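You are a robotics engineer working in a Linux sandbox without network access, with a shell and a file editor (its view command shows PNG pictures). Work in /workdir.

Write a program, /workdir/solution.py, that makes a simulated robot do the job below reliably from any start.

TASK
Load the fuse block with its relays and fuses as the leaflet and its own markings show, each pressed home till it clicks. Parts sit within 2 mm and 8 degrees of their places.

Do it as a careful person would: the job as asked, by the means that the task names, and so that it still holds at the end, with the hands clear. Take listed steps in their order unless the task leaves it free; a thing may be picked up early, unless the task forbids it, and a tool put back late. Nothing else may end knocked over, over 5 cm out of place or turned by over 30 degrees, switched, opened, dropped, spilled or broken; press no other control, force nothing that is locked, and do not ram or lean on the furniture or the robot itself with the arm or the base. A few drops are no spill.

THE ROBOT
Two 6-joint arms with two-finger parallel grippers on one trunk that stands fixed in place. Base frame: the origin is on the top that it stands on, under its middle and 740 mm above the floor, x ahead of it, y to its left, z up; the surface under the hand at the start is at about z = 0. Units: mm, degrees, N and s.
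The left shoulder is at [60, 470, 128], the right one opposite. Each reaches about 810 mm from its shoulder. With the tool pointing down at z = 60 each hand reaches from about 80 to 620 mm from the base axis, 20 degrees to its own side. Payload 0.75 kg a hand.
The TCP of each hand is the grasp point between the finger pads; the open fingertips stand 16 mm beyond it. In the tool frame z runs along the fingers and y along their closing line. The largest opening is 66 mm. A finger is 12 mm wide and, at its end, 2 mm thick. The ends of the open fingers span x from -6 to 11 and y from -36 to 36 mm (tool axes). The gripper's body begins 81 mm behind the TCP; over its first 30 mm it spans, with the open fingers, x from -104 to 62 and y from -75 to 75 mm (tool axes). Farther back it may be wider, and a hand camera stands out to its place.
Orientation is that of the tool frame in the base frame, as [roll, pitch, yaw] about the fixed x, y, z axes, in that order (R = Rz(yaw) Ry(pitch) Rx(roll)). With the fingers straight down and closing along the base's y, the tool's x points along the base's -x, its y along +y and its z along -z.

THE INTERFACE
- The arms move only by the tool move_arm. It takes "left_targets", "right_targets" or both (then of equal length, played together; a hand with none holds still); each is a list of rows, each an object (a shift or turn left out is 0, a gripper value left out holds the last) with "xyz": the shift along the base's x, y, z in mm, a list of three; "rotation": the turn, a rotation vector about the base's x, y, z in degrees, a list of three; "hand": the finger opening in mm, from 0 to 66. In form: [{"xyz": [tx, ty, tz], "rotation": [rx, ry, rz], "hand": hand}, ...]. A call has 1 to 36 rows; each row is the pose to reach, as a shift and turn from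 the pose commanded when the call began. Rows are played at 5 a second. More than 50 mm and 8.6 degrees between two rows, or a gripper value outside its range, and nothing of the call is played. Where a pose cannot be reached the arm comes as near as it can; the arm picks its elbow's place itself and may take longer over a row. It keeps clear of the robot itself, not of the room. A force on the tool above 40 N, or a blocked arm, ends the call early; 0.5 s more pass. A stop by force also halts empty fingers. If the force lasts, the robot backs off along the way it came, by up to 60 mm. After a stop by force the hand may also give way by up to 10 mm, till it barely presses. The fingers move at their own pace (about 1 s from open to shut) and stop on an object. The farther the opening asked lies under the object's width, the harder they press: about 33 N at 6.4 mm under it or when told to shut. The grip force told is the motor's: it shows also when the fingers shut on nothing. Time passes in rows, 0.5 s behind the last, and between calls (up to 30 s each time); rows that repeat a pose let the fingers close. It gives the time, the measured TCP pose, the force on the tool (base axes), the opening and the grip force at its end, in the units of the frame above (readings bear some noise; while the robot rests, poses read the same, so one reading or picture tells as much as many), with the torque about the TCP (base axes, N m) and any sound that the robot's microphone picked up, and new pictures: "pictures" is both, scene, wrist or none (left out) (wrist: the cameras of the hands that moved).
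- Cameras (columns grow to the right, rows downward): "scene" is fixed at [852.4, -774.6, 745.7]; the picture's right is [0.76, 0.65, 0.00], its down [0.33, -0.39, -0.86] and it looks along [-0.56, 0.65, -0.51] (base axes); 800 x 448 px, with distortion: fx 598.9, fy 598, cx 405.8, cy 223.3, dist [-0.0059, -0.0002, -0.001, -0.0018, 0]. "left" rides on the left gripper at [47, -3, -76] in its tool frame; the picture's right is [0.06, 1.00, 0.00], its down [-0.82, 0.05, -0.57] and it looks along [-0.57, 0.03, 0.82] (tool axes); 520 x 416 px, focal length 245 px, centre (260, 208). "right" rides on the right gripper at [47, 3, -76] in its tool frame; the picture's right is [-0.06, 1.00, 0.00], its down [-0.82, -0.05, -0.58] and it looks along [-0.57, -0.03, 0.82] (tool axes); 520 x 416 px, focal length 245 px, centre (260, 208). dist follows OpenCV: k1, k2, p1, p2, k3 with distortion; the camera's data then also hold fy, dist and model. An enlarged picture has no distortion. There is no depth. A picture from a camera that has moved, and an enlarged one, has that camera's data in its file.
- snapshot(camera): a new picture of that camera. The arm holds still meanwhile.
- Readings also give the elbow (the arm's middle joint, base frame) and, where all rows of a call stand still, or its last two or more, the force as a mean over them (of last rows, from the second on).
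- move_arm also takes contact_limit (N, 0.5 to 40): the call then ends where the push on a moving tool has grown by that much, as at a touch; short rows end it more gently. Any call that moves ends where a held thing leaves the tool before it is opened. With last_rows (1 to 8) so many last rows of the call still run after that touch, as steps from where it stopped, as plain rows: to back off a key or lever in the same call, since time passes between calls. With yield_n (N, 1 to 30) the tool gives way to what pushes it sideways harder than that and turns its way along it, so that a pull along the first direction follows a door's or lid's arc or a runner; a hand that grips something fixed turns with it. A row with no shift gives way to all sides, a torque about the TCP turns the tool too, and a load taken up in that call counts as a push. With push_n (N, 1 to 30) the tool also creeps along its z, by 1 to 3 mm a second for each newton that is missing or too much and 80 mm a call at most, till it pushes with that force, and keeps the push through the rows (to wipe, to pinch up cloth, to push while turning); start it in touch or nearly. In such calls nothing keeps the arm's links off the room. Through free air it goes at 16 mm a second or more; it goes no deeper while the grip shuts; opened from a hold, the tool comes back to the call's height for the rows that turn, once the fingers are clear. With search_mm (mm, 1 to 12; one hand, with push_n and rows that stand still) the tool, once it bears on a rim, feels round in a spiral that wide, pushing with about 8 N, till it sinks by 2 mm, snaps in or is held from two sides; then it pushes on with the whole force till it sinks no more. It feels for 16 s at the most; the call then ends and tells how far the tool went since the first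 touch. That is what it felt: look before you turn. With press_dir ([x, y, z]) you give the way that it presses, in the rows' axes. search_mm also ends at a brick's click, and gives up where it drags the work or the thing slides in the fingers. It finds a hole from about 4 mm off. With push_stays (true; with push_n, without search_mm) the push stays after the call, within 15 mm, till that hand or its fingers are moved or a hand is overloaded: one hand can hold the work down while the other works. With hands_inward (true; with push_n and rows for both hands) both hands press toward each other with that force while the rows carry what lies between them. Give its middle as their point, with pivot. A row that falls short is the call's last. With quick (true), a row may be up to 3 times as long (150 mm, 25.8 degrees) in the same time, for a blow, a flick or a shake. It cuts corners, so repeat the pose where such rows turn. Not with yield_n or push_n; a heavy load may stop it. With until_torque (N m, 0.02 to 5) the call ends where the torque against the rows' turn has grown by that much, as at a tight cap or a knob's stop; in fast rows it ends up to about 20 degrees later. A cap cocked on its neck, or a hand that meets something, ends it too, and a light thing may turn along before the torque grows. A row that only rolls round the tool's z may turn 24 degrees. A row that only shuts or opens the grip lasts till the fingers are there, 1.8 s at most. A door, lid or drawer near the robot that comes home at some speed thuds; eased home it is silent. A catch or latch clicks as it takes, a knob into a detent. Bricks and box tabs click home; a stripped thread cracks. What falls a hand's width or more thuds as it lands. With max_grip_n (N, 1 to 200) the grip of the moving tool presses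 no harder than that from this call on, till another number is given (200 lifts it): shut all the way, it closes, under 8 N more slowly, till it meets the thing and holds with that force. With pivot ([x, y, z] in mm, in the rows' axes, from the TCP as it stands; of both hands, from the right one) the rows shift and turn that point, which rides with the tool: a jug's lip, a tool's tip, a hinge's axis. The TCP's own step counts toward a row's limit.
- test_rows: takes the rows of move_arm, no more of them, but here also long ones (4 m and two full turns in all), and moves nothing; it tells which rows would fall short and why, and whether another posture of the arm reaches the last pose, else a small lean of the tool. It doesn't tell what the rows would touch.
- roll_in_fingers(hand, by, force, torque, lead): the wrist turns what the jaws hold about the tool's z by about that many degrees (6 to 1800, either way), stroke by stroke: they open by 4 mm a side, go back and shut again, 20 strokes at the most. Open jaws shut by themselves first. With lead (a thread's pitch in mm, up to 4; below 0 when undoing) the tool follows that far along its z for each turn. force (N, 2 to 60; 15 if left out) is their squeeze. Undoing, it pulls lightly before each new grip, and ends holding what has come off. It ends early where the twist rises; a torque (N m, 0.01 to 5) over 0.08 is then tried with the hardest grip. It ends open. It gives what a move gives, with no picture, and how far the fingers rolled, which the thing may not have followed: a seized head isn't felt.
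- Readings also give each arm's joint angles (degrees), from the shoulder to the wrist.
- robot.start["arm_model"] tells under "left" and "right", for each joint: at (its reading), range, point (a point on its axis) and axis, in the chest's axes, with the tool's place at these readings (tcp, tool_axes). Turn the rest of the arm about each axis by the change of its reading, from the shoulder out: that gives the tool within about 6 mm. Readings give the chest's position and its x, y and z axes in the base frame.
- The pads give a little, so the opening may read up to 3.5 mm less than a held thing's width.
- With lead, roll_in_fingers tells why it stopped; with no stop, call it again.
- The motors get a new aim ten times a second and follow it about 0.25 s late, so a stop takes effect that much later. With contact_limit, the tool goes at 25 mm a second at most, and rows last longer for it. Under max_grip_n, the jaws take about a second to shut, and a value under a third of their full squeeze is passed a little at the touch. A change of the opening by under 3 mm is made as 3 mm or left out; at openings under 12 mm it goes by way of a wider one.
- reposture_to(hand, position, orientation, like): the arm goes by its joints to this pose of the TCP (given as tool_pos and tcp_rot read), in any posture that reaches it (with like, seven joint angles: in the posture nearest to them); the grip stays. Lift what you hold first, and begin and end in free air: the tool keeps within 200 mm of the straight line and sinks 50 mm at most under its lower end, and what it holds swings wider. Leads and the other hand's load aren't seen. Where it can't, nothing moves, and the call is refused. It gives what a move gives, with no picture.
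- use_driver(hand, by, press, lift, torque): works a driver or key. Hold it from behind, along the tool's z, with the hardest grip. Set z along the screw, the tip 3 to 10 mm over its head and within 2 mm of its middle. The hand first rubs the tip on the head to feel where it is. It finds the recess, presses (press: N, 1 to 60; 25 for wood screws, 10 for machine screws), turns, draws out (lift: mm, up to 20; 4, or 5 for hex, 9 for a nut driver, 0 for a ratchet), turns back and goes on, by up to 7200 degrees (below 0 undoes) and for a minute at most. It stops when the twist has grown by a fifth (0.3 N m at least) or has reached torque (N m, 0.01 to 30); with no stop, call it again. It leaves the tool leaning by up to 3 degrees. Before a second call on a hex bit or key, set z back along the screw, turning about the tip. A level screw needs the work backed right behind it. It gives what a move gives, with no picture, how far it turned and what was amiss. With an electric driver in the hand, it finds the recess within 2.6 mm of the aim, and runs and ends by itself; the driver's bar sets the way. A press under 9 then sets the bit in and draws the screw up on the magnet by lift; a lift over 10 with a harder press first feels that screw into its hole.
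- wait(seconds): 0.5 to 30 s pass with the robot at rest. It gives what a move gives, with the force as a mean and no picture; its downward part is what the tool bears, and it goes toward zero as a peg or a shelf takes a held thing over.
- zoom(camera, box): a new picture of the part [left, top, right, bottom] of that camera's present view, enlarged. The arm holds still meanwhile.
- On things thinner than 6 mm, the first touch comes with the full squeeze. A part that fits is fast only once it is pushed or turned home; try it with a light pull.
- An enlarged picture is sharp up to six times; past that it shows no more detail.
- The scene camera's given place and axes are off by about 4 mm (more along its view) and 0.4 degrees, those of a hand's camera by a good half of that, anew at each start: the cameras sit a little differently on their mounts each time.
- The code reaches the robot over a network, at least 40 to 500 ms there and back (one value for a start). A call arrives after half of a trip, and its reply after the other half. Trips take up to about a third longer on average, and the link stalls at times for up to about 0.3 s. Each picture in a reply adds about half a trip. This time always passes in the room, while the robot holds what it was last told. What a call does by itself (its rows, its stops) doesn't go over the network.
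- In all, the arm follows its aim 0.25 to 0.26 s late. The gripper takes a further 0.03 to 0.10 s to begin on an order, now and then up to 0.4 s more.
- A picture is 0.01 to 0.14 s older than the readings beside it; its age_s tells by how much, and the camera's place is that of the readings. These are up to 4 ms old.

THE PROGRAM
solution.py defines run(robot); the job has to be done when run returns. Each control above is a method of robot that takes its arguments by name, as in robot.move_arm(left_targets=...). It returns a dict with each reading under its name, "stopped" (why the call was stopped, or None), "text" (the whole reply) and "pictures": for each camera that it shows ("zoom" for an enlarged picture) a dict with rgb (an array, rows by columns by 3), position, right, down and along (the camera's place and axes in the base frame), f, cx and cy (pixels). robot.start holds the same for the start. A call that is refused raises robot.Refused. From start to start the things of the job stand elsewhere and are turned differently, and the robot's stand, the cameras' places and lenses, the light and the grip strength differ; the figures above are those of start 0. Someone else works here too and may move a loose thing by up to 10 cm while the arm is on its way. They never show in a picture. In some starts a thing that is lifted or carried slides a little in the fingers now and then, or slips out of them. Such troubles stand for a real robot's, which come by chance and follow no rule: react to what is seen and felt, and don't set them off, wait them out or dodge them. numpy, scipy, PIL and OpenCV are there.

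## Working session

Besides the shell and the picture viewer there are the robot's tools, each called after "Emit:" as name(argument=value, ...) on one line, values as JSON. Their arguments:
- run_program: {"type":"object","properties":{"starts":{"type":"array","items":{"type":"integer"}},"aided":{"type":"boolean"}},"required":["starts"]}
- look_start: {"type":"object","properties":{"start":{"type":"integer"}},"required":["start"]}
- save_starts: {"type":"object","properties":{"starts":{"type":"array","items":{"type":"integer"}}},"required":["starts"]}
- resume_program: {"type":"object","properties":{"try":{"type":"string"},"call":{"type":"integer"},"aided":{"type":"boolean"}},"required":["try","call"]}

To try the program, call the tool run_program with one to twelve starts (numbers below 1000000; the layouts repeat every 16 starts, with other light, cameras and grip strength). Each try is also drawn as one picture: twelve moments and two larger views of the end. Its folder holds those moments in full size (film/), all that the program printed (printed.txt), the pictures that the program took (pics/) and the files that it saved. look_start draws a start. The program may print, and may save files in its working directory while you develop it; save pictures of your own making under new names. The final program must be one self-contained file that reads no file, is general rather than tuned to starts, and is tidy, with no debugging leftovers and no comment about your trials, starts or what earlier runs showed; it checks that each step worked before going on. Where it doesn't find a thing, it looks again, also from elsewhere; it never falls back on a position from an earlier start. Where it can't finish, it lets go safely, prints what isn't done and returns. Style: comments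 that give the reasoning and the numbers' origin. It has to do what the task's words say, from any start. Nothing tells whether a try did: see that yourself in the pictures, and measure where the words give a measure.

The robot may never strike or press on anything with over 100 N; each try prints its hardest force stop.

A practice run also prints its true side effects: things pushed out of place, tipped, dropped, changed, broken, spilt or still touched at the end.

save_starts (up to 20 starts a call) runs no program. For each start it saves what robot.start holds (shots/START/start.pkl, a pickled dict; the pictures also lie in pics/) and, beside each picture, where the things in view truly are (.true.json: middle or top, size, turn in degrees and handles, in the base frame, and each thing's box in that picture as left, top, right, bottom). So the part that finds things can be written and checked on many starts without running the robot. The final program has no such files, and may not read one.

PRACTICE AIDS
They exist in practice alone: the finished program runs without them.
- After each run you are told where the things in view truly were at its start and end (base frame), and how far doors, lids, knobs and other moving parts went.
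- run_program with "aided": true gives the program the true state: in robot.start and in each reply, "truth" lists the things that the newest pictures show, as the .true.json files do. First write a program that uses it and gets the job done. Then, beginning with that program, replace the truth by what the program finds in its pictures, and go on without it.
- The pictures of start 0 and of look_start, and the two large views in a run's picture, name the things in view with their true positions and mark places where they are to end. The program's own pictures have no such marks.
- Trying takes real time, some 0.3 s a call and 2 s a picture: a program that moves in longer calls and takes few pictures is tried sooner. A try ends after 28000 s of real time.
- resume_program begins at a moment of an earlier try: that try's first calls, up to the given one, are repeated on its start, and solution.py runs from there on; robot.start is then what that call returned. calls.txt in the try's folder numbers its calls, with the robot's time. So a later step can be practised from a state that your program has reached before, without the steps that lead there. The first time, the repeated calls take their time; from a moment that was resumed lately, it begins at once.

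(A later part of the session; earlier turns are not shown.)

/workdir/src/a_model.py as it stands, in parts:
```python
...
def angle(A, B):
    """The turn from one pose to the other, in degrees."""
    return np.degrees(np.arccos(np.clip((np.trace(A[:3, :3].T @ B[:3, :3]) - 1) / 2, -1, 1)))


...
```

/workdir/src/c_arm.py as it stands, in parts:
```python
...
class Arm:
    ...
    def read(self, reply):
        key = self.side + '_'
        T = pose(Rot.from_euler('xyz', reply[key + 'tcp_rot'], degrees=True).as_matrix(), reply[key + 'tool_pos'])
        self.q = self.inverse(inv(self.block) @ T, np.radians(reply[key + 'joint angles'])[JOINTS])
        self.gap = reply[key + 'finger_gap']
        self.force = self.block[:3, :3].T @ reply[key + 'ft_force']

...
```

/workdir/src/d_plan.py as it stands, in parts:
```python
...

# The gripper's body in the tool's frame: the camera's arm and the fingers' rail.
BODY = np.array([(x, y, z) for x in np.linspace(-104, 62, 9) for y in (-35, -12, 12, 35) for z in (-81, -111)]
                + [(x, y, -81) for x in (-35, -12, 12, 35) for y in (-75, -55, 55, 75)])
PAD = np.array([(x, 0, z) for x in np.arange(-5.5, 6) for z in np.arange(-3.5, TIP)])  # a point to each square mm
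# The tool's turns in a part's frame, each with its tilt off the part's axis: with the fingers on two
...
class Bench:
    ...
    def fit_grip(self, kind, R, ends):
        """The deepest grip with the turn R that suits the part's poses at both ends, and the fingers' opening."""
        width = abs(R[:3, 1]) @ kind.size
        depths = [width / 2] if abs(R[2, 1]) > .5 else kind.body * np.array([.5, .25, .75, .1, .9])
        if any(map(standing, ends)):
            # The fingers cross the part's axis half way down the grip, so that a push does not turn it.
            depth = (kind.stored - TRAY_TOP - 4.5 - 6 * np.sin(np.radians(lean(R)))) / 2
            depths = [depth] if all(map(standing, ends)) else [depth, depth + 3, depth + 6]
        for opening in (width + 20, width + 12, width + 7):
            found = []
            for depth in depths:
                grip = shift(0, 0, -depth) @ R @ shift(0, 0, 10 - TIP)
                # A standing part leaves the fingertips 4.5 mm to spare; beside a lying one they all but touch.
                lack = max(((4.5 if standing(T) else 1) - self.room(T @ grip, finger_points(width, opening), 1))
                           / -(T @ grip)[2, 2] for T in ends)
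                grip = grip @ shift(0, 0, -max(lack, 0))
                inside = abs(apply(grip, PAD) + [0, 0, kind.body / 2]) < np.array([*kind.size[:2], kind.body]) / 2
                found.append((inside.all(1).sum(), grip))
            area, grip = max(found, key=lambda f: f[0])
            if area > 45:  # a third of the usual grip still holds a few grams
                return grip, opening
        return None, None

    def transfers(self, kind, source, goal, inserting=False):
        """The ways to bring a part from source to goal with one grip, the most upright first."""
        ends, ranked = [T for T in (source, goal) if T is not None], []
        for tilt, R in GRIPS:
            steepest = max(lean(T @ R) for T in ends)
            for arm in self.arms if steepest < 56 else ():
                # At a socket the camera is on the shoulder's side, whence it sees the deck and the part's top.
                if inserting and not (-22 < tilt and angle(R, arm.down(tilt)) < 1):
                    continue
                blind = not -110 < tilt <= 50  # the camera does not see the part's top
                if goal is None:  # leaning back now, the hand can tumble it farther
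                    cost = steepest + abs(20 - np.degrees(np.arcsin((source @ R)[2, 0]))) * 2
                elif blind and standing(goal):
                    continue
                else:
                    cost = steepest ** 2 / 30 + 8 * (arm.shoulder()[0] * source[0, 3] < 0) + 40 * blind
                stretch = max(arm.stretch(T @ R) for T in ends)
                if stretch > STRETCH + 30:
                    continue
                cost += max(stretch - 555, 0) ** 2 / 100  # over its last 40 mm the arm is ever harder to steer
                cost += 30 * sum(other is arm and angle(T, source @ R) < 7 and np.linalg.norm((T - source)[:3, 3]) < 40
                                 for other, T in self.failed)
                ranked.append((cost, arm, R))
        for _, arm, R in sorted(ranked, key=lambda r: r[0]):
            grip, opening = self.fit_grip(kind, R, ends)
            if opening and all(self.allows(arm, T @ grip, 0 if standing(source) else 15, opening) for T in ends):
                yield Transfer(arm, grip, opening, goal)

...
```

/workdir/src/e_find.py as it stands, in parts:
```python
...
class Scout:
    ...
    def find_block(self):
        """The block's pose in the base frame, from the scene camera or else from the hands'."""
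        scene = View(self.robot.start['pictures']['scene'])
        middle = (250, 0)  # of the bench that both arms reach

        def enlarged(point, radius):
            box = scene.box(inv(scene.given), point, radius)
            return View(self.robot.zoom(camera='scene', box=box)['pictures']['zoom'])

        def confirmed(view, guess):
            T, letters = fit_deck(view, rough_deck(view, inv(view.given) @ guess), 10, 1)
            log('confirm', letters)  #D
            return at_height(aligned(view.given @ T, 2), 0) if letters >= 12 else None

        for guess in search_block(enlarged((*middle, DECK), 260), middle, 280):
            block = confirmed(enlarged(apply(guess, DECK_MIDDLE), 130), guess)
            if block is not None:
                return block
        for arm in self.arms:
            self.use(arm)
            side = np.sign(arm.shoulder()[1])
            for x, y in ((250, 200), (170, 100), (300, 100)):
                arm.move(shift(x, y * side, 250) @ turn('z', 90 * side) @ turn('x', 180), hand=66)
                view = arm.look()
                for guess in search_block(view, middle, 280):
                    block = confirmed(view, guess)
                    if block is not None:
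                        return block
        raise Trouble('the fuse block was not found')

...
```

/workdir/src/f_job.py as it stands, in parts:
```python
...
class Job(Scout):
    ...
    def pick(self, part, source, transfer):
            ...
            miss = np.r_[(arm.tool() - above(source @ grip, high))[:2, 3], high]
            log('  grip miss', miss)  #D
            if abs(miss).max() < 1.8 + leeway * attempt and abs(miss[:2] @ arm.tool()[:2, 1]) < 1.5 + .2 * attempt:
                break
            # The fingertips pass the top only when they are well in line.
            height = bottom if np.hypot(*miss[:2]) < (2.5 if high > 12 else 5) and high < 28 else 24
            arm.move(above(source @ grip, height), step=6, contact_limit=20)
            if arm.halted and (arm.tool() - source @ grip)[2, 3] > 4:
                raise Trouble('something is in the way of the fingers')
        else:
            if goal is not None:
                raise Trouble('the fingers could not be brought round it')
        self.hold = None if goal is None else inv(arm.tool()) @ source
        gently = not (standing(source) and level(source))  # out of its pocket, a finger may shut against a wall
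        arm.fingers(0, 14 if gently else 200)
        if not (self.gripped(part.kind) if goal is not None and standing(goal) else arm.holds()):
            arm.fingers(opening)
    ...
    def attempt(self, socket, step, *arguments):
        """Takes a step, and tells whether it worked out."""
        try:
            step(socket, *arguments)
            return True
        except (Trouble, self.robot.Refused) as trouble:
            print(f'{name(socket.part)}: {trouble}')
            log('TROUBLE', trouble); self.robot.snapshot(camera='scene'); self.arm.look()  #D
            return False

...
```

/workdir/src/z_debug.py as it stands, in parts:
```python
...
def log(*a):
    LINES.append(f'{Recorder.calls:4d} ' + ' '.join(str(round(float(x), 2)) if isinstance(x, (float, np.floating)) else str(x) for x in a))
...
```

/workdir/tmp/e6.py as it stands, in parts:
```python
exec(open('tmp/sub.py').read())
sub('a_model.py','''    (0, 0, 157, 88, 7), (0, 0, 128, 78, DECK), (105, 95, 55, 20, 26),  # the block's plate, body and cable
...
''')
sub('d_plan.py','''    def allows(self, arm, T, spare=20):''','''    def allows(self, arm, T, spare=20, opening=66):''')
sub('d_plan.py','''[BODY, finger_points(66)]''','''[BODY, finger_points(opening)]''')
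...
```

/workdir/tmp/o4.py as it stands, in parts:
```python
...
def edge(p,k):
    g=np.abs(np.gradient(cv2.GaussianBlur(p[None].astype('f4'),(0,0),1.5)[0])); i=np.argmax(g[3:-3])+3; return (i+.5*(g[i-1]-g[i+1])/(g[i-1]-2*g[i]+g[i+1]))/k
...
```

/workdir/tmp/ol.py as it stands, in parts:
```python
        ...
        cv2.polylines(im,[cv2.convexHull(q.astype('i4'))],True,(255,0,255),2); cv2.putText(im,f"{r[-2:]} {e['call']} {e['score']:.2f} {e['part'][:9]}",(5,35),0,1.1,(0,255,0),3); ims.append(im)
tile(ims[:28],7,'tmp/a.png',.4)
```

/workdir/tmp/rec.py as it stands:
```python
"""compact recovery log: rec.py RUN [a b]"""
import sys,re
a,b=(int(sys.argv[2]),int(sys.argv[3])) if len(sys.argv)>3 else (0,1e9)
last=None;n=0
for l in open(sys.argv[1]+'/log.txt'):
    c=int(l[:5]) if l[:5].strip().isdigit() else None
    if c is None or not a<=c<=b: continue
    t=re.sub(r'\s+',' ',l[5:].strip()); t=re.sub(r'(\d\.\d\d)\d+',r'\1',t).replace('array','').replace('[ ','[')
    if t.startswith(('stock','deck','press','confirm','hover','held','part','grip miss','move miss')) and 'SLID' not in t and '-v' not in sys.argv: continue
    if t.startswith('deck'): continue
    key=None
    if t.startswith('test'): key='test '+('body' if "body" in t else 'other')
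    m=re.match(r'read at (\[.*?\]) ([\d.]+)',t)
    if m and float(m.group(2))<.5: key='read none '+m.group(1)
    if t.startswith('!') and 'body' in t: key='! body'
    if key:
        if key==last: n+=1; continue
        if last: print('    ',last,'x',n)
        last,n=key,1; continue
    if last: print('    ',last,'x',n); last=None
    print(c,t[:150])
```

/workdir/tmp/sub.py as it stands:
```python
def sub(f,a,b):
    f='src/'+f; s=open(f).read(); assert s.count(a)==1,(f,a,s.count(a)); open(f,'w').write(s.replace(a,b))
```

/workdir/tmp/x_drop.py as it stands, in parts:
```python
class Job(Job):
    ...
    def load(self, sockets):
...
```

```bash
cd /workdir; python tmp/dr.py 'runs/033*' | sed 's/!no arm can take/!noarm/g; s/something is in the/way/g' | cut -c1-260
```

```text
033_start0
  green micro FOG 235A[-280 -83][-293 -89 37] F[0 -0] [-286 -89 55] [0 -0 -47] 251SOCK OK 
  white micro HORN 319B[-103 -0][-171 24 15] 383tumble F[-0 -3] [-120 -189 7] [-64 76 -76] 434lay 456pocket 489SOCK OK 
  yellow maxi 20 642A[272 32][231 52 22] F[0 -0] [210 47 23] [-66 -74 74] 694lay 713pocket !way F[6 -1] [238 -162 4] [-84 -35 35] 760pocket !way F[6 -1] [239 -162 4] [-84 -35 35] ... +6 OK
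  pink cartridge 30 853A[284 -48][222 -39 23] 1033SOCK OK 1060tumble 1100tumble F[6 -0] [289 -234 6] [68 -70 -70] 1141pocket 1173SOCK OK 
  red cartridge 50 971A[270 -4][274 -0 23] 978SOCK OK 
033_start4
  black cube FAN 182A[-285 21][-218 -7 31] F[-0 0] [-202 5 32] [45 97 97] 234lay 260pocket 294SOCK OK 
  white micro HORN 437A[-226 -23][-225 -33 21] 444SOCK OK 
  yellow maxi 20 598B[102 -48][56 -23 38] F[-0 2] [77 -25 38] [-68 70 -70] 622lay 641pocket 676SOCK OK 
  pink cartridge 30 724C[-104 -48][219 -42 23] F[2 0] [-195 -106 6] [73 -62 -62] 974SOCK OK !noarm F[2 -0] [-195 -106 6] [73 -62 -62] !noarm F[2 -0] [-195 -106 6] [73 -62 -62] !noarm ... +12 F[2 0] [-195 -106 6] [73 -62 -62]
  blue cartridge 20 847A[228 -85][104 -106 5] F[-0 -0] [119 -118 6] [-40 102 -102] 1139lay !way F[-0 -0] [118 -119 6] [-40 102 -102] 1176lay 1197pocket 1230SOCK OK 
  red cartridge 50 917C[-32 -48][-34 -67 46] 1262tumble F[2 3] [365 182 7] [-2 -89 -2] 1304lay 1323pocket 1352SOCK OK !noarm 
033_start6
  blue cube MAIN 131C[30 47][27 47 63] F[0 -0] [24 48 81] [3 -9 0] 146SOCK OK 
  brown cube START 207B[78 55][134 186 17] 
  green micro FOG 493A[-278 -73][-326 -19 7] F[0 2] [-330 -31 9] [4 121 -121] 629lay 651pocket 685SOCK OK 
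  black micro WIPE 603B[-172 -17][-178 -26 7] F[-0 0] [-177 -39 7] [89 -14 -14] 726lay !the fingers did not F[0 0] [-182 -39 7] [87 -22 -22] 761lay 790pocket 824SOCK OK 
  red maxi 50 885C[47 -4][42 -4 61] F[0 -0] [44 -1 78] [-0 -0 -0] 900SOCK OK 
  yellow cartridge 60 1150C[-7 -45][-20 -26 40] 1176tumble !the fingers did not F[0 -0] [-27 -13 41] [-30 -86 -30] 1246lay !way F[0 -0] [-27 -13 41] [-30 -86 -30] 1280lay !way ... +19 F[0 -0] [-27 -13 41] [-30 -86 -30]
033_start9
  brown cube START 56A[-227 74][-216 80 24] F[-0 0] [-216 73 47] [-0 -0 64] 72SOCK OK 
  black micro WIPE 230A[-279 -27][-369 -34 8] 699tumble 738tumble F[-11 -3] [-294 -238 11] [-3 89 3] 780pocket 808SOCK OK 
  white micro HORN 360C[-95 -1][-102 16 53] 1535tumble !68 is not a 1553tumble !68 is not a 1571tumble !68 is not a 1589tumble !68 is not a ... +2 !68 is not a
  orange maxi 40 932A[218 67][217 131 4] F[-0 -0] [229 120 4] [84 36 36] 997lay 1022pocket 1053SOCK OK 
  yellow maxi 20 967C[97 -49][96 -29 38] F[0 -0] [81 -23 38] [67 -71 -71] 1086lay !way F[1 -0] [82 -23 38] [67 -71 -71] 1126lay !way F[1 0] [82 -23 38] [67 -71 -71] 1165lay ... +7 OK
```

```bash
cd /workdir && for x in "0 713 730" "0 760 775" "4 1139 1152" "6 1246 1258" "6 1280 1292" "9 1086 1100" "9 1126 1140"; do set -- $x; python tmp/rec.py runs/033_start$1 $2 $3 -v | grep -v "SEARCH\|part 0\|outline" | sed 's/stopped in row//; s/(.*hand): the force.*as far//; s/\(move miss [^]]*]\).*/\1/; s/TROUBLE.*/T/; s/grip miss//' | cut -c1-100 | tr '\n' ';'; echo; done; cat > tmp/tr.py <<'EOF'
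import pickle,glob,cv2,numpy as np,sys
def get(r,c):
    L=pickle.load(open(f'runs/{r}/log.pkl','rb'))
    pc=[e['call'] for e in L if e['kind'] in('zoom','snapshot') or e.get('args',{}).get('pictures')]
    byn={}
    for f in glob.glob(f'runs/{r}/pics/*.png'): byn.setdefault(int(f.split('/')[-1].split('_')[0]),f)
    ns=sorted(n for n in byn if n)
    tr=[int(l[:5]) for l in open(f'runs/{r}/log.txt') if 'TROUBLE' in l]
    c=min(t for t in tr if t>=c); out=[]
    for d in (2,1):
        im=cv2.resize(cv2.imread(byn[ns[pc.index(c+d)]])[:,(120 if d==1 else 0):(680 if d==1 else 520)],(520,416)); cv2.putText(im,f'{r} {c}',(5,25),0,.8,(0,255,0),2); out.append(im)
    return np.vstack(out)
a=sys.argv[1:]; im=np.hstack([get(r,int(c)) for r,c in zip(a[::2],a[1::2])]); k=min(1,1450/im.shape[1])
cv2.imwrite('tmp/a.png',cv2.resize(im,None,fx=k,fy=k))
EOF
python tmp/tr.py 033_start0 760 033_start4 1139 033_start6 1246 033_start9 1086
```

```text
713 == yellow maxi fuse 20 left lean 48.0 goal [277.33 76. 36.1 0. 0. 0. ];720  [-0.03 0.84 37.89];722  [0.39 -0.64 22.89];723 move miss [-1.33 -5.02 12.41];725  [-0.81 -5.15 9.86];727  [-0.7 0.61 22.61];728 !  7  along as ;729 move miss [-1.86 -2.84 13.16];729 T;
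760 == yellow maxi fuse 20 left lean 48.0 goal [277.33 76. 36.1 0. 0. 0. ];763  [5.31 -2.31 38.27];765  [-2.15 -0.56 24.2 ];766 !  7  along as ;767 move miss [-0.84 -5. 13.21];767 T;
1139 == blue cartridge fuse 20 right lean 0.0 goal [390.45 50.45 6. -0.73 -1.76 1.76];1142  [-1.34 1.16 35.28];1144  [0.19 0.59 24.3 ];1145 !  7  along as;1146 move miss [0.72 -3.93 8.39];1146 T;
1246 == yellow cartridge fuse 60 right lean 0.0 goal [-13.5 -165. 7. 0. -1.57 0. ];1249  [0.1 0.25 33.81];1250  [1.04 -0.34 24.42];1251 !  5  along as;1252 move miss [2.91 -1.24 21.82];1252 T;1258 move miss [0.13 0.49 -5.23];
1280 == yellow cartridge fuse 60 right lean 0.0 goal [-13.5 -165. 7. 0. -1.57 0. ];1282  [0.31 -0.31 35.53];1283  [0.73 0.32 23.5 ];1284 !  5  along as;1285 move miss [2.15 0.08 21. ];1285 T;
1086 == yellow maxi fuse 20 left lean 0.0 goal [60. -175.5 4.5 1.57 0. 0. ];1091  [-0.61 0.38 34.85];1092  [-0.58 0.77 23.78];1093 !  7  along as ;1094 move miss [0.44 -1.14 9.59];1094 T;
1126 == yellow maxi fuse 20 left lean 0.0 goal [60. -175.5 4.5 1.57 0. 0. ];1130  [0.14 -0.01 34.08];1131  [0.7 0.69 23.5 ];1132 !  7  along as ;1133 move miss [-0.08 0.5 9.37];1133 T;
```

View /workdir/tmp/a.png

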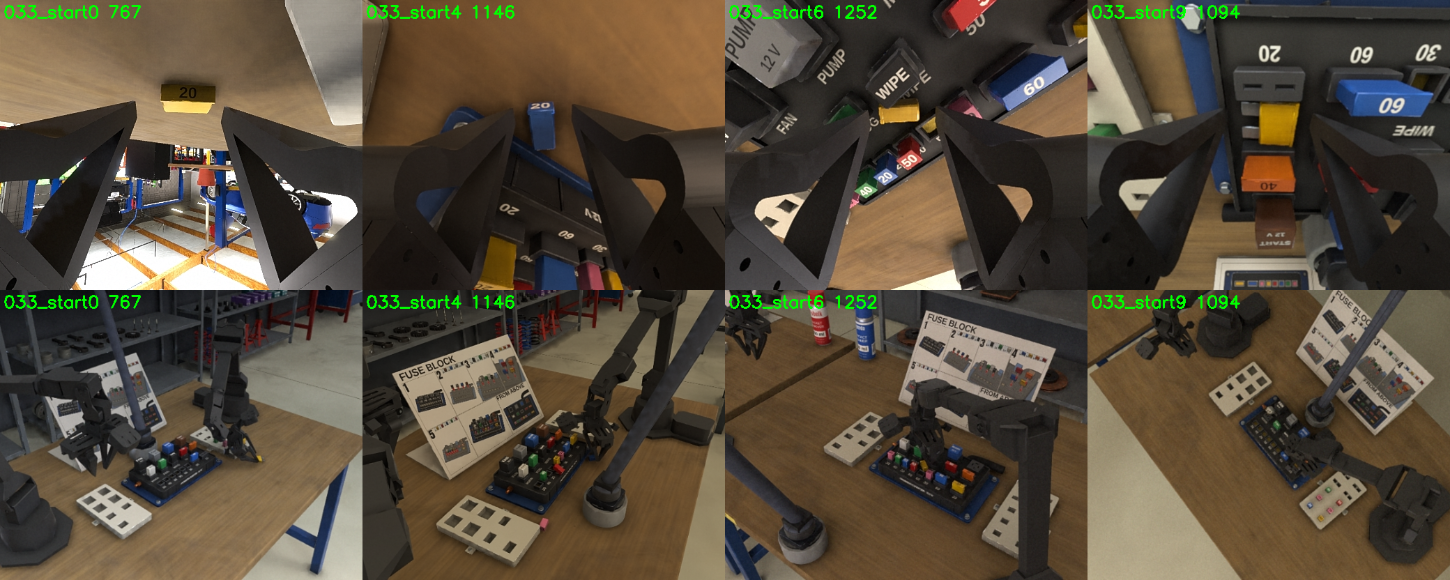

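```bash
cd /workdir && python tmp/off.py | sed 's/ [0-9.]*$//' > tmp/o1.txt; python tmp/off2.py | sed 's/ [0-9.]*$//' >> tmp/o1.txt; cat > tmp/e7.py <<'EOF'
exec(open('tmp/sub.py').read())
sub('d_plan.py','''# The gripper's body in the tool's frame: the camera's arm and the fingers' rail.''','''# The gripper's body in the tool's frame: the camera's arm, the fingers' rail and the camera's front edge.''')
sub('d_plan.py','''for y in (-75, -55, 55, 75)])''','''for y in (-75, -55, 55, 75)]
                + [(65, y, -63) for y in (-22, 0, 22)])''')
sub('d_plan.py','''for opening in (width + 20, width + 12, width + 7):''','''for opening in (min(width + 20, 66), width + 12, width + 7):''')
sub('d_plan.py','''                cost += 30 * sum(other is arm and angle(T, source @ R) < 7 and np.linalg.norm((T - source)[:3, 3]) < 40
                                 for other, T in self.failed)
''','''                for other, T in self.failed:  # neither that grip again, nor soon one with its closing line
                    if np.linalg.norm((T - source)[:3, 3]) < 40:
                        cost += 30 * (other is arm and angle(T, source @ R) < 7) + 15 * (abs(T[:, 1] @ source @ R[:, 1]) > .9)
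''')
EOF
python tmp/e7.py;  python tmp/off.py | sed 's/ [0-9.]*$//' > tmp/o2.txt; python tmp/off2.py | sed 's/ [0-9.]*$//' >> tmp/o2.txt; diff tmp/o1.txt tmp/o2.txt | sed 's/o20//g' | cut -c1-200; grep -c NONE tmp/o1.txt tmp/o2.txt
```

```text
tmp/o1.txt:1
tmp/o2.txt:1
```

```bash
cd /workdir && cp -r src src_v6 2>/dev/null; python build.py final && python -m py_compile solution.py && wc -l solution.py && cat build.py && grep -n "#D\|log(\|keep(\|pickle\|open(" solution.py | head -20; python -m pyflakes solution.py 2>&1 | head
```

```text
1607 lines
1607 solution.py
import sys,glob,re
src=''.join(open(f).read() for f in sorted(glob.glob('src/[a-y]_*.py')))
if 'final' in sys.argv:
    src=''.join(l for l in src.splitlines(True) if not l.rstrip().endswith('#D'))
else: src+=open('src/z_debug.py').read()
for extra in sys.argv[1:]:
    if extra.endswith('.py'): src+=open(extra).read()
compile(src,'solution.py','exec'); open('solution.py','w').write(src); print(len(src.splitlines()),'lines')
500:    wanted = np.log(np.add(colour, 15.))
501:    r, g, b = np.moveaxis(np.log(rgb + 15.) - wanted, -1, 0)
python3.13: No module named pyflakes
```

```bash
cd /workdir && sed -n 1,520p solution.py
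```

```text
"""Load the fuse block: cube relays, micro relays, maxi fuses, cartridge fuses.

The arms read their pose several millimetres and degrees wrong, so all that
matters is measured in the hand's own camera: the block by the lettering on its
deck, a part by the lettering on its top.

Lengths are in mm.  Poses are 4x4 matrices in the block's frame: the origin is
on the bench under the block's middle, u runs along the lettering, v up the
lettering and z up.  A part's frame lies in the middle of its top face.
"""
from collections import namedtuple
from functools import lru_cache

import cv2
import numpy as np
from scipy.linalg import block_diag
from scipy.spatial.transform import Rotation as Rot

# ------------------------------------------------------------------ the product
# The sizes in this section were measured on the block and its parts.

# size: along u, v and z, blades included.  body: its height without them.  stored, seated:
# the height of the top in a tray and when home.  mouth: the height of the socket's opening.
# push: the newtons with which it is started there; a relay's long blades jam under more.
Kind = namedtuple('Kind', 'name size body stored seated mouth push')
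CUBE = Kind('cube relay', (28, 28, 37), 26, 40.2, 73.3, 46, 11)
MICRO = Kind('micro relay', (23, 15.5, 37), 26, 40.2, 73.3, 46, 11)
MAXI = Kind('maxi fuse', (29, 9, 33), 21, 36.1, 69.3, 46, 20)
CARTRIDGE = Kind('cartridge fuse', (14, 12, 27), 27, 37.1, 61.3, 42, 20)
STEPS = (CUBE, MICRO, MAXI, CARTRIDGE)  # the leaflet's steps 2 to 5

# ink: 1 for light lettering, -1 for dark.  scale: the lettering's size along u
# and v against the same word on the deck.  lift: how far up v it is centred.
Part = namedtuple('Part', 'kind text colour ink scale lift')
PARTS = (
    Part(CUBE, 'FAN', 'black', 1, (1.061, 1.070), 3.5),
    Part(CUBE, 'PUMP', 'grey', -1, (.829, .815), 3.5),
    Part(CUBE, 'MAIN', 'blue', 1, (.831, .837), 3.5),
    Part(CUBE, 'START', 'brown', 1, (.825, .835), 3.5),
    Part(MICRO, 'HORN', 'white', -1, (.666, .649), .3),
    Part(MICRO, 'FOG', 'green', 1, (.792, .786), .3),
    Part(MICRO, 'WIPE', 'black', 1, (.665, .667), .3),
    Part(MAXI, '20', 'yellow', -1, (.826, .825), 0),
    Part(MAXI, '40', 'orange', -1, (.827, .821), 0),
    Part(MAXI, '50', 'red', 1, (.838, .831), 0),
    Part(MAXI, '60', 'blue', 1, (.840, .819), 0),
    Part(CARTRIDGE, '20', 'blue', 1, (.972, .967), 0),
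    Part(CARTRIDGE, '30', 'pink', -1, (.961, .960), 0),
    Part(CARTRIDGE, '40', 'green', 1, (.973, .967), 0),
    Part(CARTRIDGE, '50', 'red', 1, (.973, .964), 0),
    Part(CARTRIDGE, '60', 'yellow', -1, (.978, .955), 0),
)
COLOURS = {  # as the hands' cameras see them in middling light
    'black': (37, 35, 32), 'grey': (88, 82, 78), 'white': (144, 128, 112), 'brown': (72, 47, 33),
    'red': (129, 34, 27), 'orange': (159, 72, 23), 'yellow': (150, 113, 17), 'green': (44, 89, 45),
    'blue': (41, 65, 115), 'pink': (156, 80, 95),
}

# Each socket takes the part that bears the word printed beside it on the deck.
Socket = namedtuple('Socket', 'part u v label_v')
DECK = 34.0
SOCKETS = tuple(
    Socket(next(p for p in PARTS if (p.kind, p.text) == (kind, text)), first + pitch * i, v, label_v)
    for kind, words, first, pitch, v, label_v in (
        (CUBE, 'FAN PUMP MAIN START', -93, 62, 50, 27.1),
        (MICRO, 'HORN FOG WIPE', -96, 48, -1, -17.65),
        (MAXI, '50 40', 50, 48, -1, -14.4),
        (MAXI, '60 20', 50, 48, -49, -62.4),
        (CARTRIDGE, '30 40 20 50 60 30', -104, 24, -49, -63.87))
    for i, text in enumerate(words.split()))
LABELS = tuple((s.part.text, s.u, s.label_v) for s in SOCKETS)

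TRAYS, TRAY_TOP = ((-250, -5), (250, -5)), 18.5  # bolted down off the block's two ends
FIXTURES = (  # boxes that the hands keep out of: u, v, half length, half width, top
    (0, -4, 156, 85, 7), *((u, v, 7, 7, 14) for u in (-143, 143) for v in (-76, 68)),  # the block's plate and bolts
    (0, 0, 128, 78, DECK), (105, 95, 55, 20, 26), (-137, 15, 10, 6, 28),  # its body, cable and stud
    *((s.u, s.v, s.part.kind.size[0] / 2 + 3, s.part.kind.size[1] / 2 + 3, s.part.kind.mouth) for s in SOCKETS),
    *((u, v, *box) for u, v in TRAYS for box in ((53, 100, TRAY_TOP), (68, 9, 5))),  # the trays and their tabs
)
LEAFLET = 122  # it stands behind the block and its cable, from this v on, and leans back by 1 in 2

# The typeface as strokes (points x,y; capitals are 20 high, strokes 4 wide).
GLYPHS = {
    'A': '1.5,1.5 9,19 16.5,1.5; 5,6.5 13,6.5',
    'E': '14,18 2.5,18 2,2 15,2; 2,10 13.5,10',
    'F': '2,1.5 2,18 12.5,18; 2,9 12.5,9',
    'G': '16.5,15.5 13,18 8,18 3.5,16 2,10.5 3.5,4 7.5,1.5 13,2 17.5,3.5 17.5,9 12,9',
    'H': '2.5,1.5 2.5,18; 14.5,1.5 14.5,18; 1.5,10 15.5,10',
    'I': '2,1.5 2,18',
    'M': '1.5,1.5 3,18.5 10,2 17,18.5 18.5,1.5',
    'N': '2,1.5 2.5,18.5 15,1 15,18',
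    'O': '8.5,18 4,16 2,10 4,3.5 9.5,1.5 16,3.5 18,10 16,16 11,18 8.5,18',
    'P': '2,1.5 2,18 10.5,18 14,16 14,11.5 11,9 1.5,8.5',
    'R': '2,1.5 2,18 11,18 14.5,16 15,12 11.5,9 2,9; 10,9 15,1.5',
    'S': '14.5,16 11,18 6,18 3,16 3.5,11.5 15,8 15.5,4 13,1.5 6,0.5 2,3.5',
    'T': '2,18 15,18; 8.5,18 8.5,1.5',
    'U': '2,18 2,5 4.5,2.5 9,1.5 13,2.5 15,5.5 15,18',
    'W': '2.5,18 7.5,1 13.5,18.5 19.5,1 24.5,18',
    '0': '5,18 3,16 2,8.5 3.5,3 7,1.5 10.5,3 12,9 11,16 9,18 5,18',
    '2': '2.5,16 5.5,18 9.5,18 11.5,15.5 11,12 3,4.5 1.5,2 12.5,2',
    '3': '2,16 6,18.5 11,17 11.5,13 6.5,10 12,7.5 11.5,2.5 5,1.5 1.5,4.5',
    '4': '11.5,1.5 11,18.5 1.5,6 14.5,5.5',
    '5': '11,18 3,18 2.5,10 8.5,11.5 12.5,9 11.5,3 6,1.5 2,4',
    '6': '11,17 6.5,18.5 3.5,16.5 2,10 3.5,3 8,1.5 12,3.5 12,9.5 8.5,11.5 2.5,10',
}
# A word on the deck: its height, and where each letter begins, from its middle.
WORDS = {
    'FAN': (7.40, (-9.99, -4.27, 3.62)),
    'PUMP': (6.58, (-12.92, -6.77, .01, 7.79)),
    'MAIN': (7.43, (-12.94, -4.35, 3.51, 6.33)),
    'START': (5.70, (-13.34, -7.97, -3.20, 2.91, 8.42)),
    'HORN': (6.72, (-13.15, -6.77, .75, 7.26)),
    'FOG': (7.50, (-10.67, -4.70, 3.45)),
    'WIPE': (7.54, (-13.71, -2.89, -.06, 6.87)),
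    '40': (7.48, (-6.02, .15)),
    **{text: (7.48, (-5.62, .15)) for text in ('20', '30', '50', '60')},
}


class Trouble(Exception):
    """A step did not work out; the text says which."""


def name(part):
    return f'{part.colour} {part.kind.name} {part.text}'


# ------------------------------------------------------------------------ poses

def pose(rotation=np.eye(3), position=(0, 0, 0)):
    T = np.eye(4)
    T[:3, :3], T[:3, 3] = rotation, position
    return T


def shift(*position):
    return pose(position=position)


def turn(axis, degrees):
    return pose(Rot.from_euler(axis, degrees, degrees=True).as_matrix())


def inv(T):
    return pose(T[:3, :3].T, -T[:3, :3].T @ T[:3, 3])


def apply(T, points):
    return np.asarray(points, float) @ T[:3, :3].T + T[:3, 3]


def from_twist(x):
    """The pose for a shift x[:3] and a rotation vector x[3:] (radians)."""
    return pose(cv2.Rodrigues(np.array(x[3:], float))[0], x[:3])


def to_twist(T):
    return np.r_[T[:3, 3], Rot.from_matrix(T[:3, :3]).as_rotvec()]


def difference(B, A):
    """The shift and the rotation vector that lead from A to B."""
    return np.r_[B[:3, 3] - A[:3, 3], to_twist(B @ inv(A))[3:]]


def between(A, B, mm, degrees):
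    """Poses on the straight way from A to B, at most so far apart; B is the last."""
    way, spin = difference(B, A).reshape(2, 3)
    n = int(max(np.linalg.norm(way) / mm, np.degrees(np.linalg.norm(spin)) / degrees)) + 1
    return [pose(cv2.Rodrigues(spin * i / n)[0] @ A[:3, :3], A[:3, 3] + way * i / n) for i in range(1, n + 1)]


def angle(A, B):
    """The turn from one pose to the other, in degrees."""
    return np.degrees(np.arccos(np.clip((np.trace(A[:3, :3].T @ B[:3, :3]) - 1) / 2, -1, 1)))


def apart(a, b):
    """The level distance between points."""
    return np.linalg.norm(np.asarray(a)[..., :2] - np.asarray(b)[..., :2], axis=-1)


def at_height(T, z):
    return shift(0, 0, z - T[2, 3]) @ T


def aligned(T, row):
    """T, turned the least so that one of its axes lies along the frame's axis of that number."""
    nearest = np.argmax(abs(T[row, :3]))
    spin = Rot.align_vectors([np.eye(3)[row] * np.sign(T[row, nearest])], [T[:3, nearest]])[0]
    return pose(spin.as_matrix() @ T[:3, :3], T[:3, 3])


def level(T):
    return angle(T, aligned(T, 2)) < 7


def settled(T):
    """A part's measured pose, made level unless it clearly leans."""
    return aligned(T, 2) if level(T) else T


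def standing(T):
    return T[2, 2] > .9


def seat(socket):
    return shift(socket.u, socket.v, socket.part.kind.seated)


def in_socket(socket, T):
    """Whether a part with this pose has been started in the socket, the right way round."""
    kind, miss = socket.part.kind, (T - seat(socket))[:3, 3]
    return np.hypot(*miss[:2]) < 4 and angle(T, seat(socket)) < 15 and T[2, 3] < kind.mouth + kind.size[2]


def corners(kind, T, margin=0):
    u, v = np.array(kind.size[:2]) / 2 + margin
    return apply(T, [(a, b, c) for a in (-u, u) for b in (-v, v) for c in (margin, -kind.body)])


def middle_of(kind, T):
    return apply(T, (0, 0, -kind.body / 2))


def twin(T, eye):
    """The other pose in which a part's top looks the same from there: tipped the opposite way."""
    sight = (T[:3, 3] - eye) / np.linalg.norm(T[:3, 3] - eye)
    return pose((np.eye(3) - 2 * np.outer(sight, sight)) @ T[:3, :3] * [1, 1, -1], T[:3, 3])


def above(T, height):
    """A tool pose, raised within the plane that lies midway between the fingers."""
    up = np.eye(3)[2] - T[2, 1] * T[:3, 1]
    return shift(*height * up / up[2]) @ T


ON_ITS_SIDES = (turn('x', 90), turn('x', -90), turn('y', 90), turn('y', -90))


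# ----------------------------------------------------------------------- seeing

class View:
    """A picture.  T, where methods take it, leads from a thing's frame to the camera's."""

    def __init__(self, picture):
        self.rgb = picture['rgb']
        self.grey = cv2.cvtColor(self.rgb, cv2.COLOR_RGB2GRAY).astype('f4')
        self.f, self.centre = picture['f'], np.array([picture['cx'], picture['cy']])
        axes = np.array([picture['right'], picture['down'], picture['along']]).T
        self.given = pose(Rot.from_matrix(axes).as_matrix(), picture['position'])

    def project(self, T, points):
        X = apply(T, points)
        return X[..., :2] / np.maximum(X[..., 2:], 1) * self.f + self.centre

    def shows(self, T, points):
        q = self.project(T, points)
        return ((q > 1) & (q < np.array(self.grey.shape[::-1]) - 2)).all(-1) & (apply(T, points)[..., 2] > 10)

    def plan(self, T, centre, half, k, image=None):
        """The level plane round centre as seen from straight above, k pixels to the mm."""
        q = self.project(T, plane(centre, half, k)).astype('f4')
        return cv2.remap(self.grey if image is None else image, q[..., 0], q[..., 1], cv2.INTER_LINEAR)

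    def paint_out(self, T, points):
        """Covers the body with these corners in a colour that no part has."""
        if (apply(T, points)[:, 2] > 10).all():
            outline = cv2.convexHull(self.project(T, points).astype('i4'))
            self.rgb = cv2.fillConvexPoly(self.rgb.copy(), outline, (0, 255, 255))

    def box(self, T, point, radius):
        """The zoom box that holds a ball round the point, enlarged six times at most."""
        size = np.array(self.grey.shape[::-1], float)
        half = size * np.clip(radius * self.f / max(apply(T, point)[2], 1) / size[1], 1 / 12, .5)
        middle = np.clip(self.project(T, point), half, size - half)
        return [int(round(x)) for x in (*(middle - half), *(middle + half))]


def plane(centre, half, k):
    u, v = np.meshgrid(*[np.arange(-round(h * k), round(h * k) + 1) / k for h in half])
    return np.dstack([u, v, 0 * u]) + centre


def blur(image, pixels):
    return cv2.GaussianBlur(image, (0, 0), pixels)


def lettering(labels, centre, half, k, scale=(1, 1)):
    """Draws words (text, u, v) on the grid of plane(): 1 on the ink, 0 beside it."""
    size, fine = [2 * round(h * k) + 1 for h in half], 5
    image = np.zeros((size[1] * fine, size[0] * fine), 'u1')
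    for text, u, v in labels:
        height, starts = WORDS[text]
        width = max(1, round(height / 5 * scale[1] * k * fine) - 1)
        for letter, start in zip(text, starts):
            for stroke in GLYPHS[letter].split(';'):
                P = np.array([p.split(',') for p in stroke.split()], float) * height / 20
                P = (P + [start, -height / 2]) * scale + [u - centre[0], v - centre[1]]
                P = (P * k + np.array(size) / 2) * fine - .5
                cv2.polylines(image, [np.round(P * 16).astype('i4')], False, 255, width, cv2.LINE_AA, 4)
    return cv2.resize(image.astype('f4') / 255, size, interpolation=cv2.INTER_AREA)


def best_match(image, pattern):
    """The highest correlation, and its place in pixels from the image's middle."""
    R = cv2.matchTemplate(image, pattern, cv2.TM_CCOEFF_NORMED)
    _, score, _, (x, y) = cv2.minMaxLoc(R)
    if x in (0, R.shape[1] - 1) or y in (0, R.shape[0] - 1):
        return 0., np.zeros(2)
    sides = np.array([[R[y, x - 1], R[y - 1, x]], [R[y, x + 1], R[y + 1, x]]])
    between = .5 * (sides[0] - sides[1]) / np.minimum(sides.sum(0) - 2 * score, -1e-9)
    return score, np.array([x, y]) + between - (np.array(R.shape[::-1]) - 1) / 2


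def light_strokes(view, T, centre, half, k):
    """A plan of what is white and narrower than 6 mm, as the deck's lettering is."""
    plan = view.plan(T, centre, half, 2 * k, view.rgb.min(2).astype('f4'))
    plan = cv2.morphologyEx(plan, cv2.MORPH_TOPHAT, np.ones((round(6 * k) * 2 + 1,) * 2))
    plan = np.minimum(plan, np.percentile(plan, 99.5))
    return blur(plan, 2.)[::2, ::2] + np.random.default_rng(0).normal(0, .5, plane(centre, half, k).shape[:2]).astype('f4')


DECK_MIDDLE, DECK_HALF = np.array([0, -18, DECK]), np.array([116, 52])  # the span of its lettering


def search_block(view, middle, reach):
    """Poses in the base frame at which the deck's lettering may lie, the likeliest first."""
    k = .5
    plan = light_strokes(view, inv(view.given), (*middle, DECK), (reach + 130,) * 2, k)
    pattern = blur(lettering(LABELS, DECK_MIDDLE, DECK_HALF, k), 1.)
    found = []
    for yaw in range(0, 360, 2):
        warp = cv2.getRotationMatrix2D(((plan.shape[0] - 1) / 2,) * 2, yaw, 1)
        score, at = best_match(cv2.warpAffine(plan, warp, plan.shape), pattern)
        found.append((score, yaw, shift(*middle, 0) @ turn('z', yaw) @ shift(*(at / k - DECK_MIDDLE[:2]), 0)))
    tops = [f for i, f in enumerate(found) if f[0] >= max(found[(i + j) % len(found)][0] for j in range(-5, 6))]
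    return [f[2] for f in sorted(tops, key=lambda f: -f[0])[:3]]


def rough_deck(view, T):
    """Slides all the lettering at once into place: an uncalibrated arm is up to 25 mm and 6 degrees off."""
    k, best = 1., (0, T)
    pattern = blur(lettering(LABELS, DECK_MIDDLE, DECK_HALF, k), 1.)
    eye = inv(T)[:3, 3]
    for rise in range(-16, 17, 8):
        for yaw in range(-6, 7, 2):
            trial = T @ shift(*eye) @ turn('z', yaw) @ shift(*(-eye + [0, 0, rise]))
            score, at = best_match(light_strokes(view, trial, DECK_MIDDLE, DECK_HALF + 36, k), pattern)
            if score > best[0]:
                best = (score, trial @ shift(*at / k, 0))
    return best[1]


@lru_cache(None)
def deck_marks(letters, k):
    """Every run of so many letters on the deck: its middle, half size and pattern."""
    marks = []
    for label in LABELS:
        text, u, v = label
        height, starts = WORDS[text]
        edges = (*starts, -starts[0])
        for a, b in zip(edges, edges[letters:]):
            if b - a > 4:  # a lone I could slide along itself
                centre = np.array([u + (a + b) / 2, v, DECK])
                half = np.round(np.array([(b - a) / 2 + .5, height / 2 + 1]) * k) / k
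                marks.append((centre, half, blur(lettering([label], centre, half, k), .3 * k)))
    return marks


def fit_points(view, T, points, pixels, noise, prior, spread):
    """Least squares for T.  What the points leave open stays as the prior has it,
    whose spread is that of the camera's own shift and turn."""
    for _ in range(6):
        X = apply(T, points)
        z = X[:, 2:]
        miss = (pixels - view.project(T, points)) * z / view.f
        D = np.stack([np.c_[z / z, 0 * z, -X[:, :1] / z], np.c_[0 * z, z / z, -X[:, 1:2] / z]], 1) @ T[:3, :3]
        J = np.concatenate([D, np.cross(points[:, None], D)], 2)
        weight = 1 / np.hypot(noise, np.linalg.norm(miss, axis=1) / 2)  # stray matches count less
        R = T[:3, :3]
        to_camera = np.block([[R, np.cross(np.eye(3), T[:3, 3]) @ R], [0 * R, R]])
        A = np.vstack([(J * weight[:, None, None]).reshape(-1, 6), to_camera / spread[:, None]])
        b = np.r_[(miss * weight[:, None]).ravel(), -to_twist(T @ inv(prior)) / spread]
        T = T @ from_twist(np.linalg.lstsq(A, b, rcond=None)[0])
    return T, np.linalg.norm(miss, axis=1)


def fit_deck(view, T, off_mm, off_degrees):
    """Refines T on the deck's letters.  Gives T and how many letters agree with it."""
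    prior, spread, k = T, np.array([off_mm] * 3 + [np.radians(off_degrees)] * 3), 4
    # Pairs of letters are told apart from 7 mm off; single ones still show when fingers hide the rest.
    for letters, reach, least in ((2, 7, .72), (2, 3, .72), (1, 1.5, .85), (1, 1, .85)):
        points, pixels = [], []
        for centre, half, pattern in deck_marks(letters, k):
            if view.shows(T, centre + [[-half[0], -half[1], 0], [half[0], half[1], 0]]).all():
                score, at = best_match(view.plan(T, centre, half + reach, k), pattern)
                if score > least:
                    points.append(centre)
                    pixels.append(view.project(T, centre + [*at / k, 0]))
        if not points:
            return prior, 0
        T, miss = fit_points(view, T, np.array(points), np.array(pixels), reach / 10, prior, spread)
    return T, int((miss < .25).sum())


@lru_cache(None)
def face(part, k):
    """The lettering on a part's top: its middle, half size and pattern."""
    height, starts = WORDS[part.text]
    centre = np.array([0, part.lift, 0])
    half = np.round((np.array([-starts[0], height / 2]) * part.scale + .8) * k) / k
    return centre, half, lettering([(part.text, 0, part.lift)], centre, half, k, part.scale)


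def inked(view, T, part, centre, half, k):
    """A plan of a part's top that keeps only strokes.  The fingers' shadows cross the lettering,
    and taken for ink they would put the blades 4 mm off."""
    plan = blur(view.plan(T, centre, np.add(half, 2), k), .1 * k)
    two_strokes = WORDS[part.text][0] * part.scale[1] * .4
    disc = cv2.getStructuringElement(cv2.MORPH_ELLIPSE, (round(two_strokes * k) | 1,) * 2)
    if part.ink > 0:
        ink = (plan - cv2.morphologyEx(plan, cv2.MORPH_OPEN, disc)) / 100
    else:
        ink = 1 - plan / (cv2.morphologyEx(plan, cv2.MORPH_CLOSE, disc) + 2)
    return ink[2 * k:-2 * k, 2 * k:-2 * k]


def spot_parts(view, T, middle, half):
    """The parts that stand in a tray round middle, as (score, part, pose, colour).  The colour
    counts as well, since a 50 matches the pattern of a 60 nearly as well as its own."""
    k, found = 3, []
    for part in PARTS:
        centre, size, pattern = face(part, k)
        level = np.array([*middle, part.kind.stored])
        R = cv2.matchTemplate(view.plan(T, level, half, k), part.ink * blur(pattern, .3 * k), cv2.TM_CCOEFF_NORMED)
        places = plane(level - centre, half - size, k)
        for y, x in np.argwhere((R > .7) & (R == cv2.dilate(R, np.ones((8 * k, 8 * k))))):
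            colour = np.median(view.plan(T, places[y, x], np.array(part.kind.size[:2]) / 2 - 1, k, view.rgb), (0, 1))
            found.append((R[y, x] + .1 * likeness(colour, COLOURS[part.colour]), part, shift(*places[y, x]), colour))
    return found


def facing(T):
    """The cosine of the angle under which the camera sees a part's top."""
    return inv(T)[2, 3] / np.linalg.norm(T[:3, 3])


def match_face(view, guesses, part, reach, depth):
    """Slides the part's lettering round each guess at its T, by reach along the top and by depth
    across it.  Gives (score, T), the best first."""
    k, found = 3, []
    centre, half, ink = face(part, k)
    for T in guesses:
        # The lettering matches while its size is right within 2 percent.
        steps = int(depth / max(.04 * np.linalg.norm(T[:3, 3]) * facing(T), .7)) + 1
        for across in np.linspace(-depth, depth, 2 * steps + 1):
            trial = T @ shift(0, 0, across)
            score, at = best_match(inked(view, trial, part, centre, half + reach, k), blur(ink, .4 * k))
            found.append((score, trial @ shift(*at / k, 0)))
    return sorted(found, key=lambda f: -f[0])


def fit_face(view, T, part, spread):
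    """Refines a part's T on the lettering of its top.  spread is how far T may be off, in the
    part's axes.  Gives T and the share of the picture's contrast that the lettering explains."""
    k, prior, spread = 6, T, np.r_[spread[:3], np.radians(spread[3:])]
    centre, half, ink = face(part, k)
    X = plane(centre, half, k).reshape(-1, 3)
    for soft in (.7, .7, .5, .5, .4, .4) + (.25,) * 8:
        pattern = blur(ink, soft * k)
        image = blur(inked(view, T, part, centre, half, k), (soft - .08) * k)
        # Brightness and contrast are fitted 2.5 mm at a time.
        mean, level = blur(pattern, 2.5 * k), blur(image, 2.5 * k)
        gain = (blur(pattern * image, 2.5 * k) - mean * level) / (blur(pattern ** 2, 2.5 * k) - mean ** 2 + 1e-4)
        gain = np.maximum(gain, .02)
        miss = (level + gain * (pattern - mean) - image).ravel()
        slope = np.stack([(g * gain).ravel() for g in np.gradient(pattern, 1 / k)[::-1]], 1)
        ray = X - inv(T)[:3, 3]
        slope = np.c_[slope, -(slope * ray[:, :2]).sum(1) / ray[:, 2]]
        J = np.c_[slope, np.cross(X, slope)]
        noise = 25 * miss.var() + 1e-7  # about 25 neighbouring samples err alike
        T = T @ from_twist(np.linalg.solve(J.T @ J / noise + np.diag(spread ** -2.),
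                                           J.T @ miss / noise - to_twist(inv(prior) @ T) / spread ** 2))
    return T, 1 - miss.var() / ((image - level).var() + 1e-7)


def read_face(view, matches, part, spread):
    """The part's T and share, from the best of the matches."""
    best = (np.eye(4), 0)
    for score, T in matches[:4]:
        if score > .4 and best[1] < .85:
            best = max(best, fit_face(view, T, part, spread), key=lambda fit: fit[1])
    return best


def likeness(rgb, colour):
    """How well each pixel has the colour, from 0 to 1.  Light and cameras shift a colour
    by 0.05 between red and blue, but by only 0.015 in green; shade halves its brightness."""
    wanted = np.log(np.add(colour, 15.))
    r, g, b = np.moveaxis(np.log(rgb + 15.) - wanted, -1, 0)
    vivid = np.ptp(wanted)  # gloss and shade dull the vivid ones
    d = ((r - b) / (.2 + .2 * vivid)) ** 2 + ((g - (r + b) / 2) / (.05 + .1 * vivid)) ** 2 + ((r + g + b) / 1.4) ** 2
    return np.exp(-d / 2).astype('f4')


def spot_colour(view, T, kind, colour, middle):
    """Patches of this colour and of this kind's size in an unenlarged picture, as (score, point)."""
    k, half, size = .7, (260, 320), min(kind.size[:2]) / 2 + 3
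    points = plane(middle, half, k)
    x, y = np.moveaxis((view.project(T, points) - view.centre) / view.f, -1, 0)
    beside_fingers = (y < -.24) | (abs(x) < .33 + .33 * y)
    clear = cv2.erode((view.shows(T, points) & beside_fingers).astype('u1'), np.ones((9, 9)))
    like = likeness(blur(view.plan(T, middle, half, k, view.rgb), 1), colour)
    ring = np.max([np.roll(blur(like, .4 * size * k), (round(a * k), round(b * k)), (0, 1))
                   for a, b in 28 * np.array([(1, 0), (-1, 0), (0, 1), (0, -1), (.7, .7), (.7, -.7), (-.7, .7), (-.7, -.7)])], 0)
    R = (blur(like, .6 * size * k) - .5 * ring - .5 * blur(like, 25 * k)) * clear
    return [(float(R[i, j]), points[i, j]) for i, j in np.argwhere((R > .1) & (R == cv2.dilate(R, np.ones((25, 25)))))]
```

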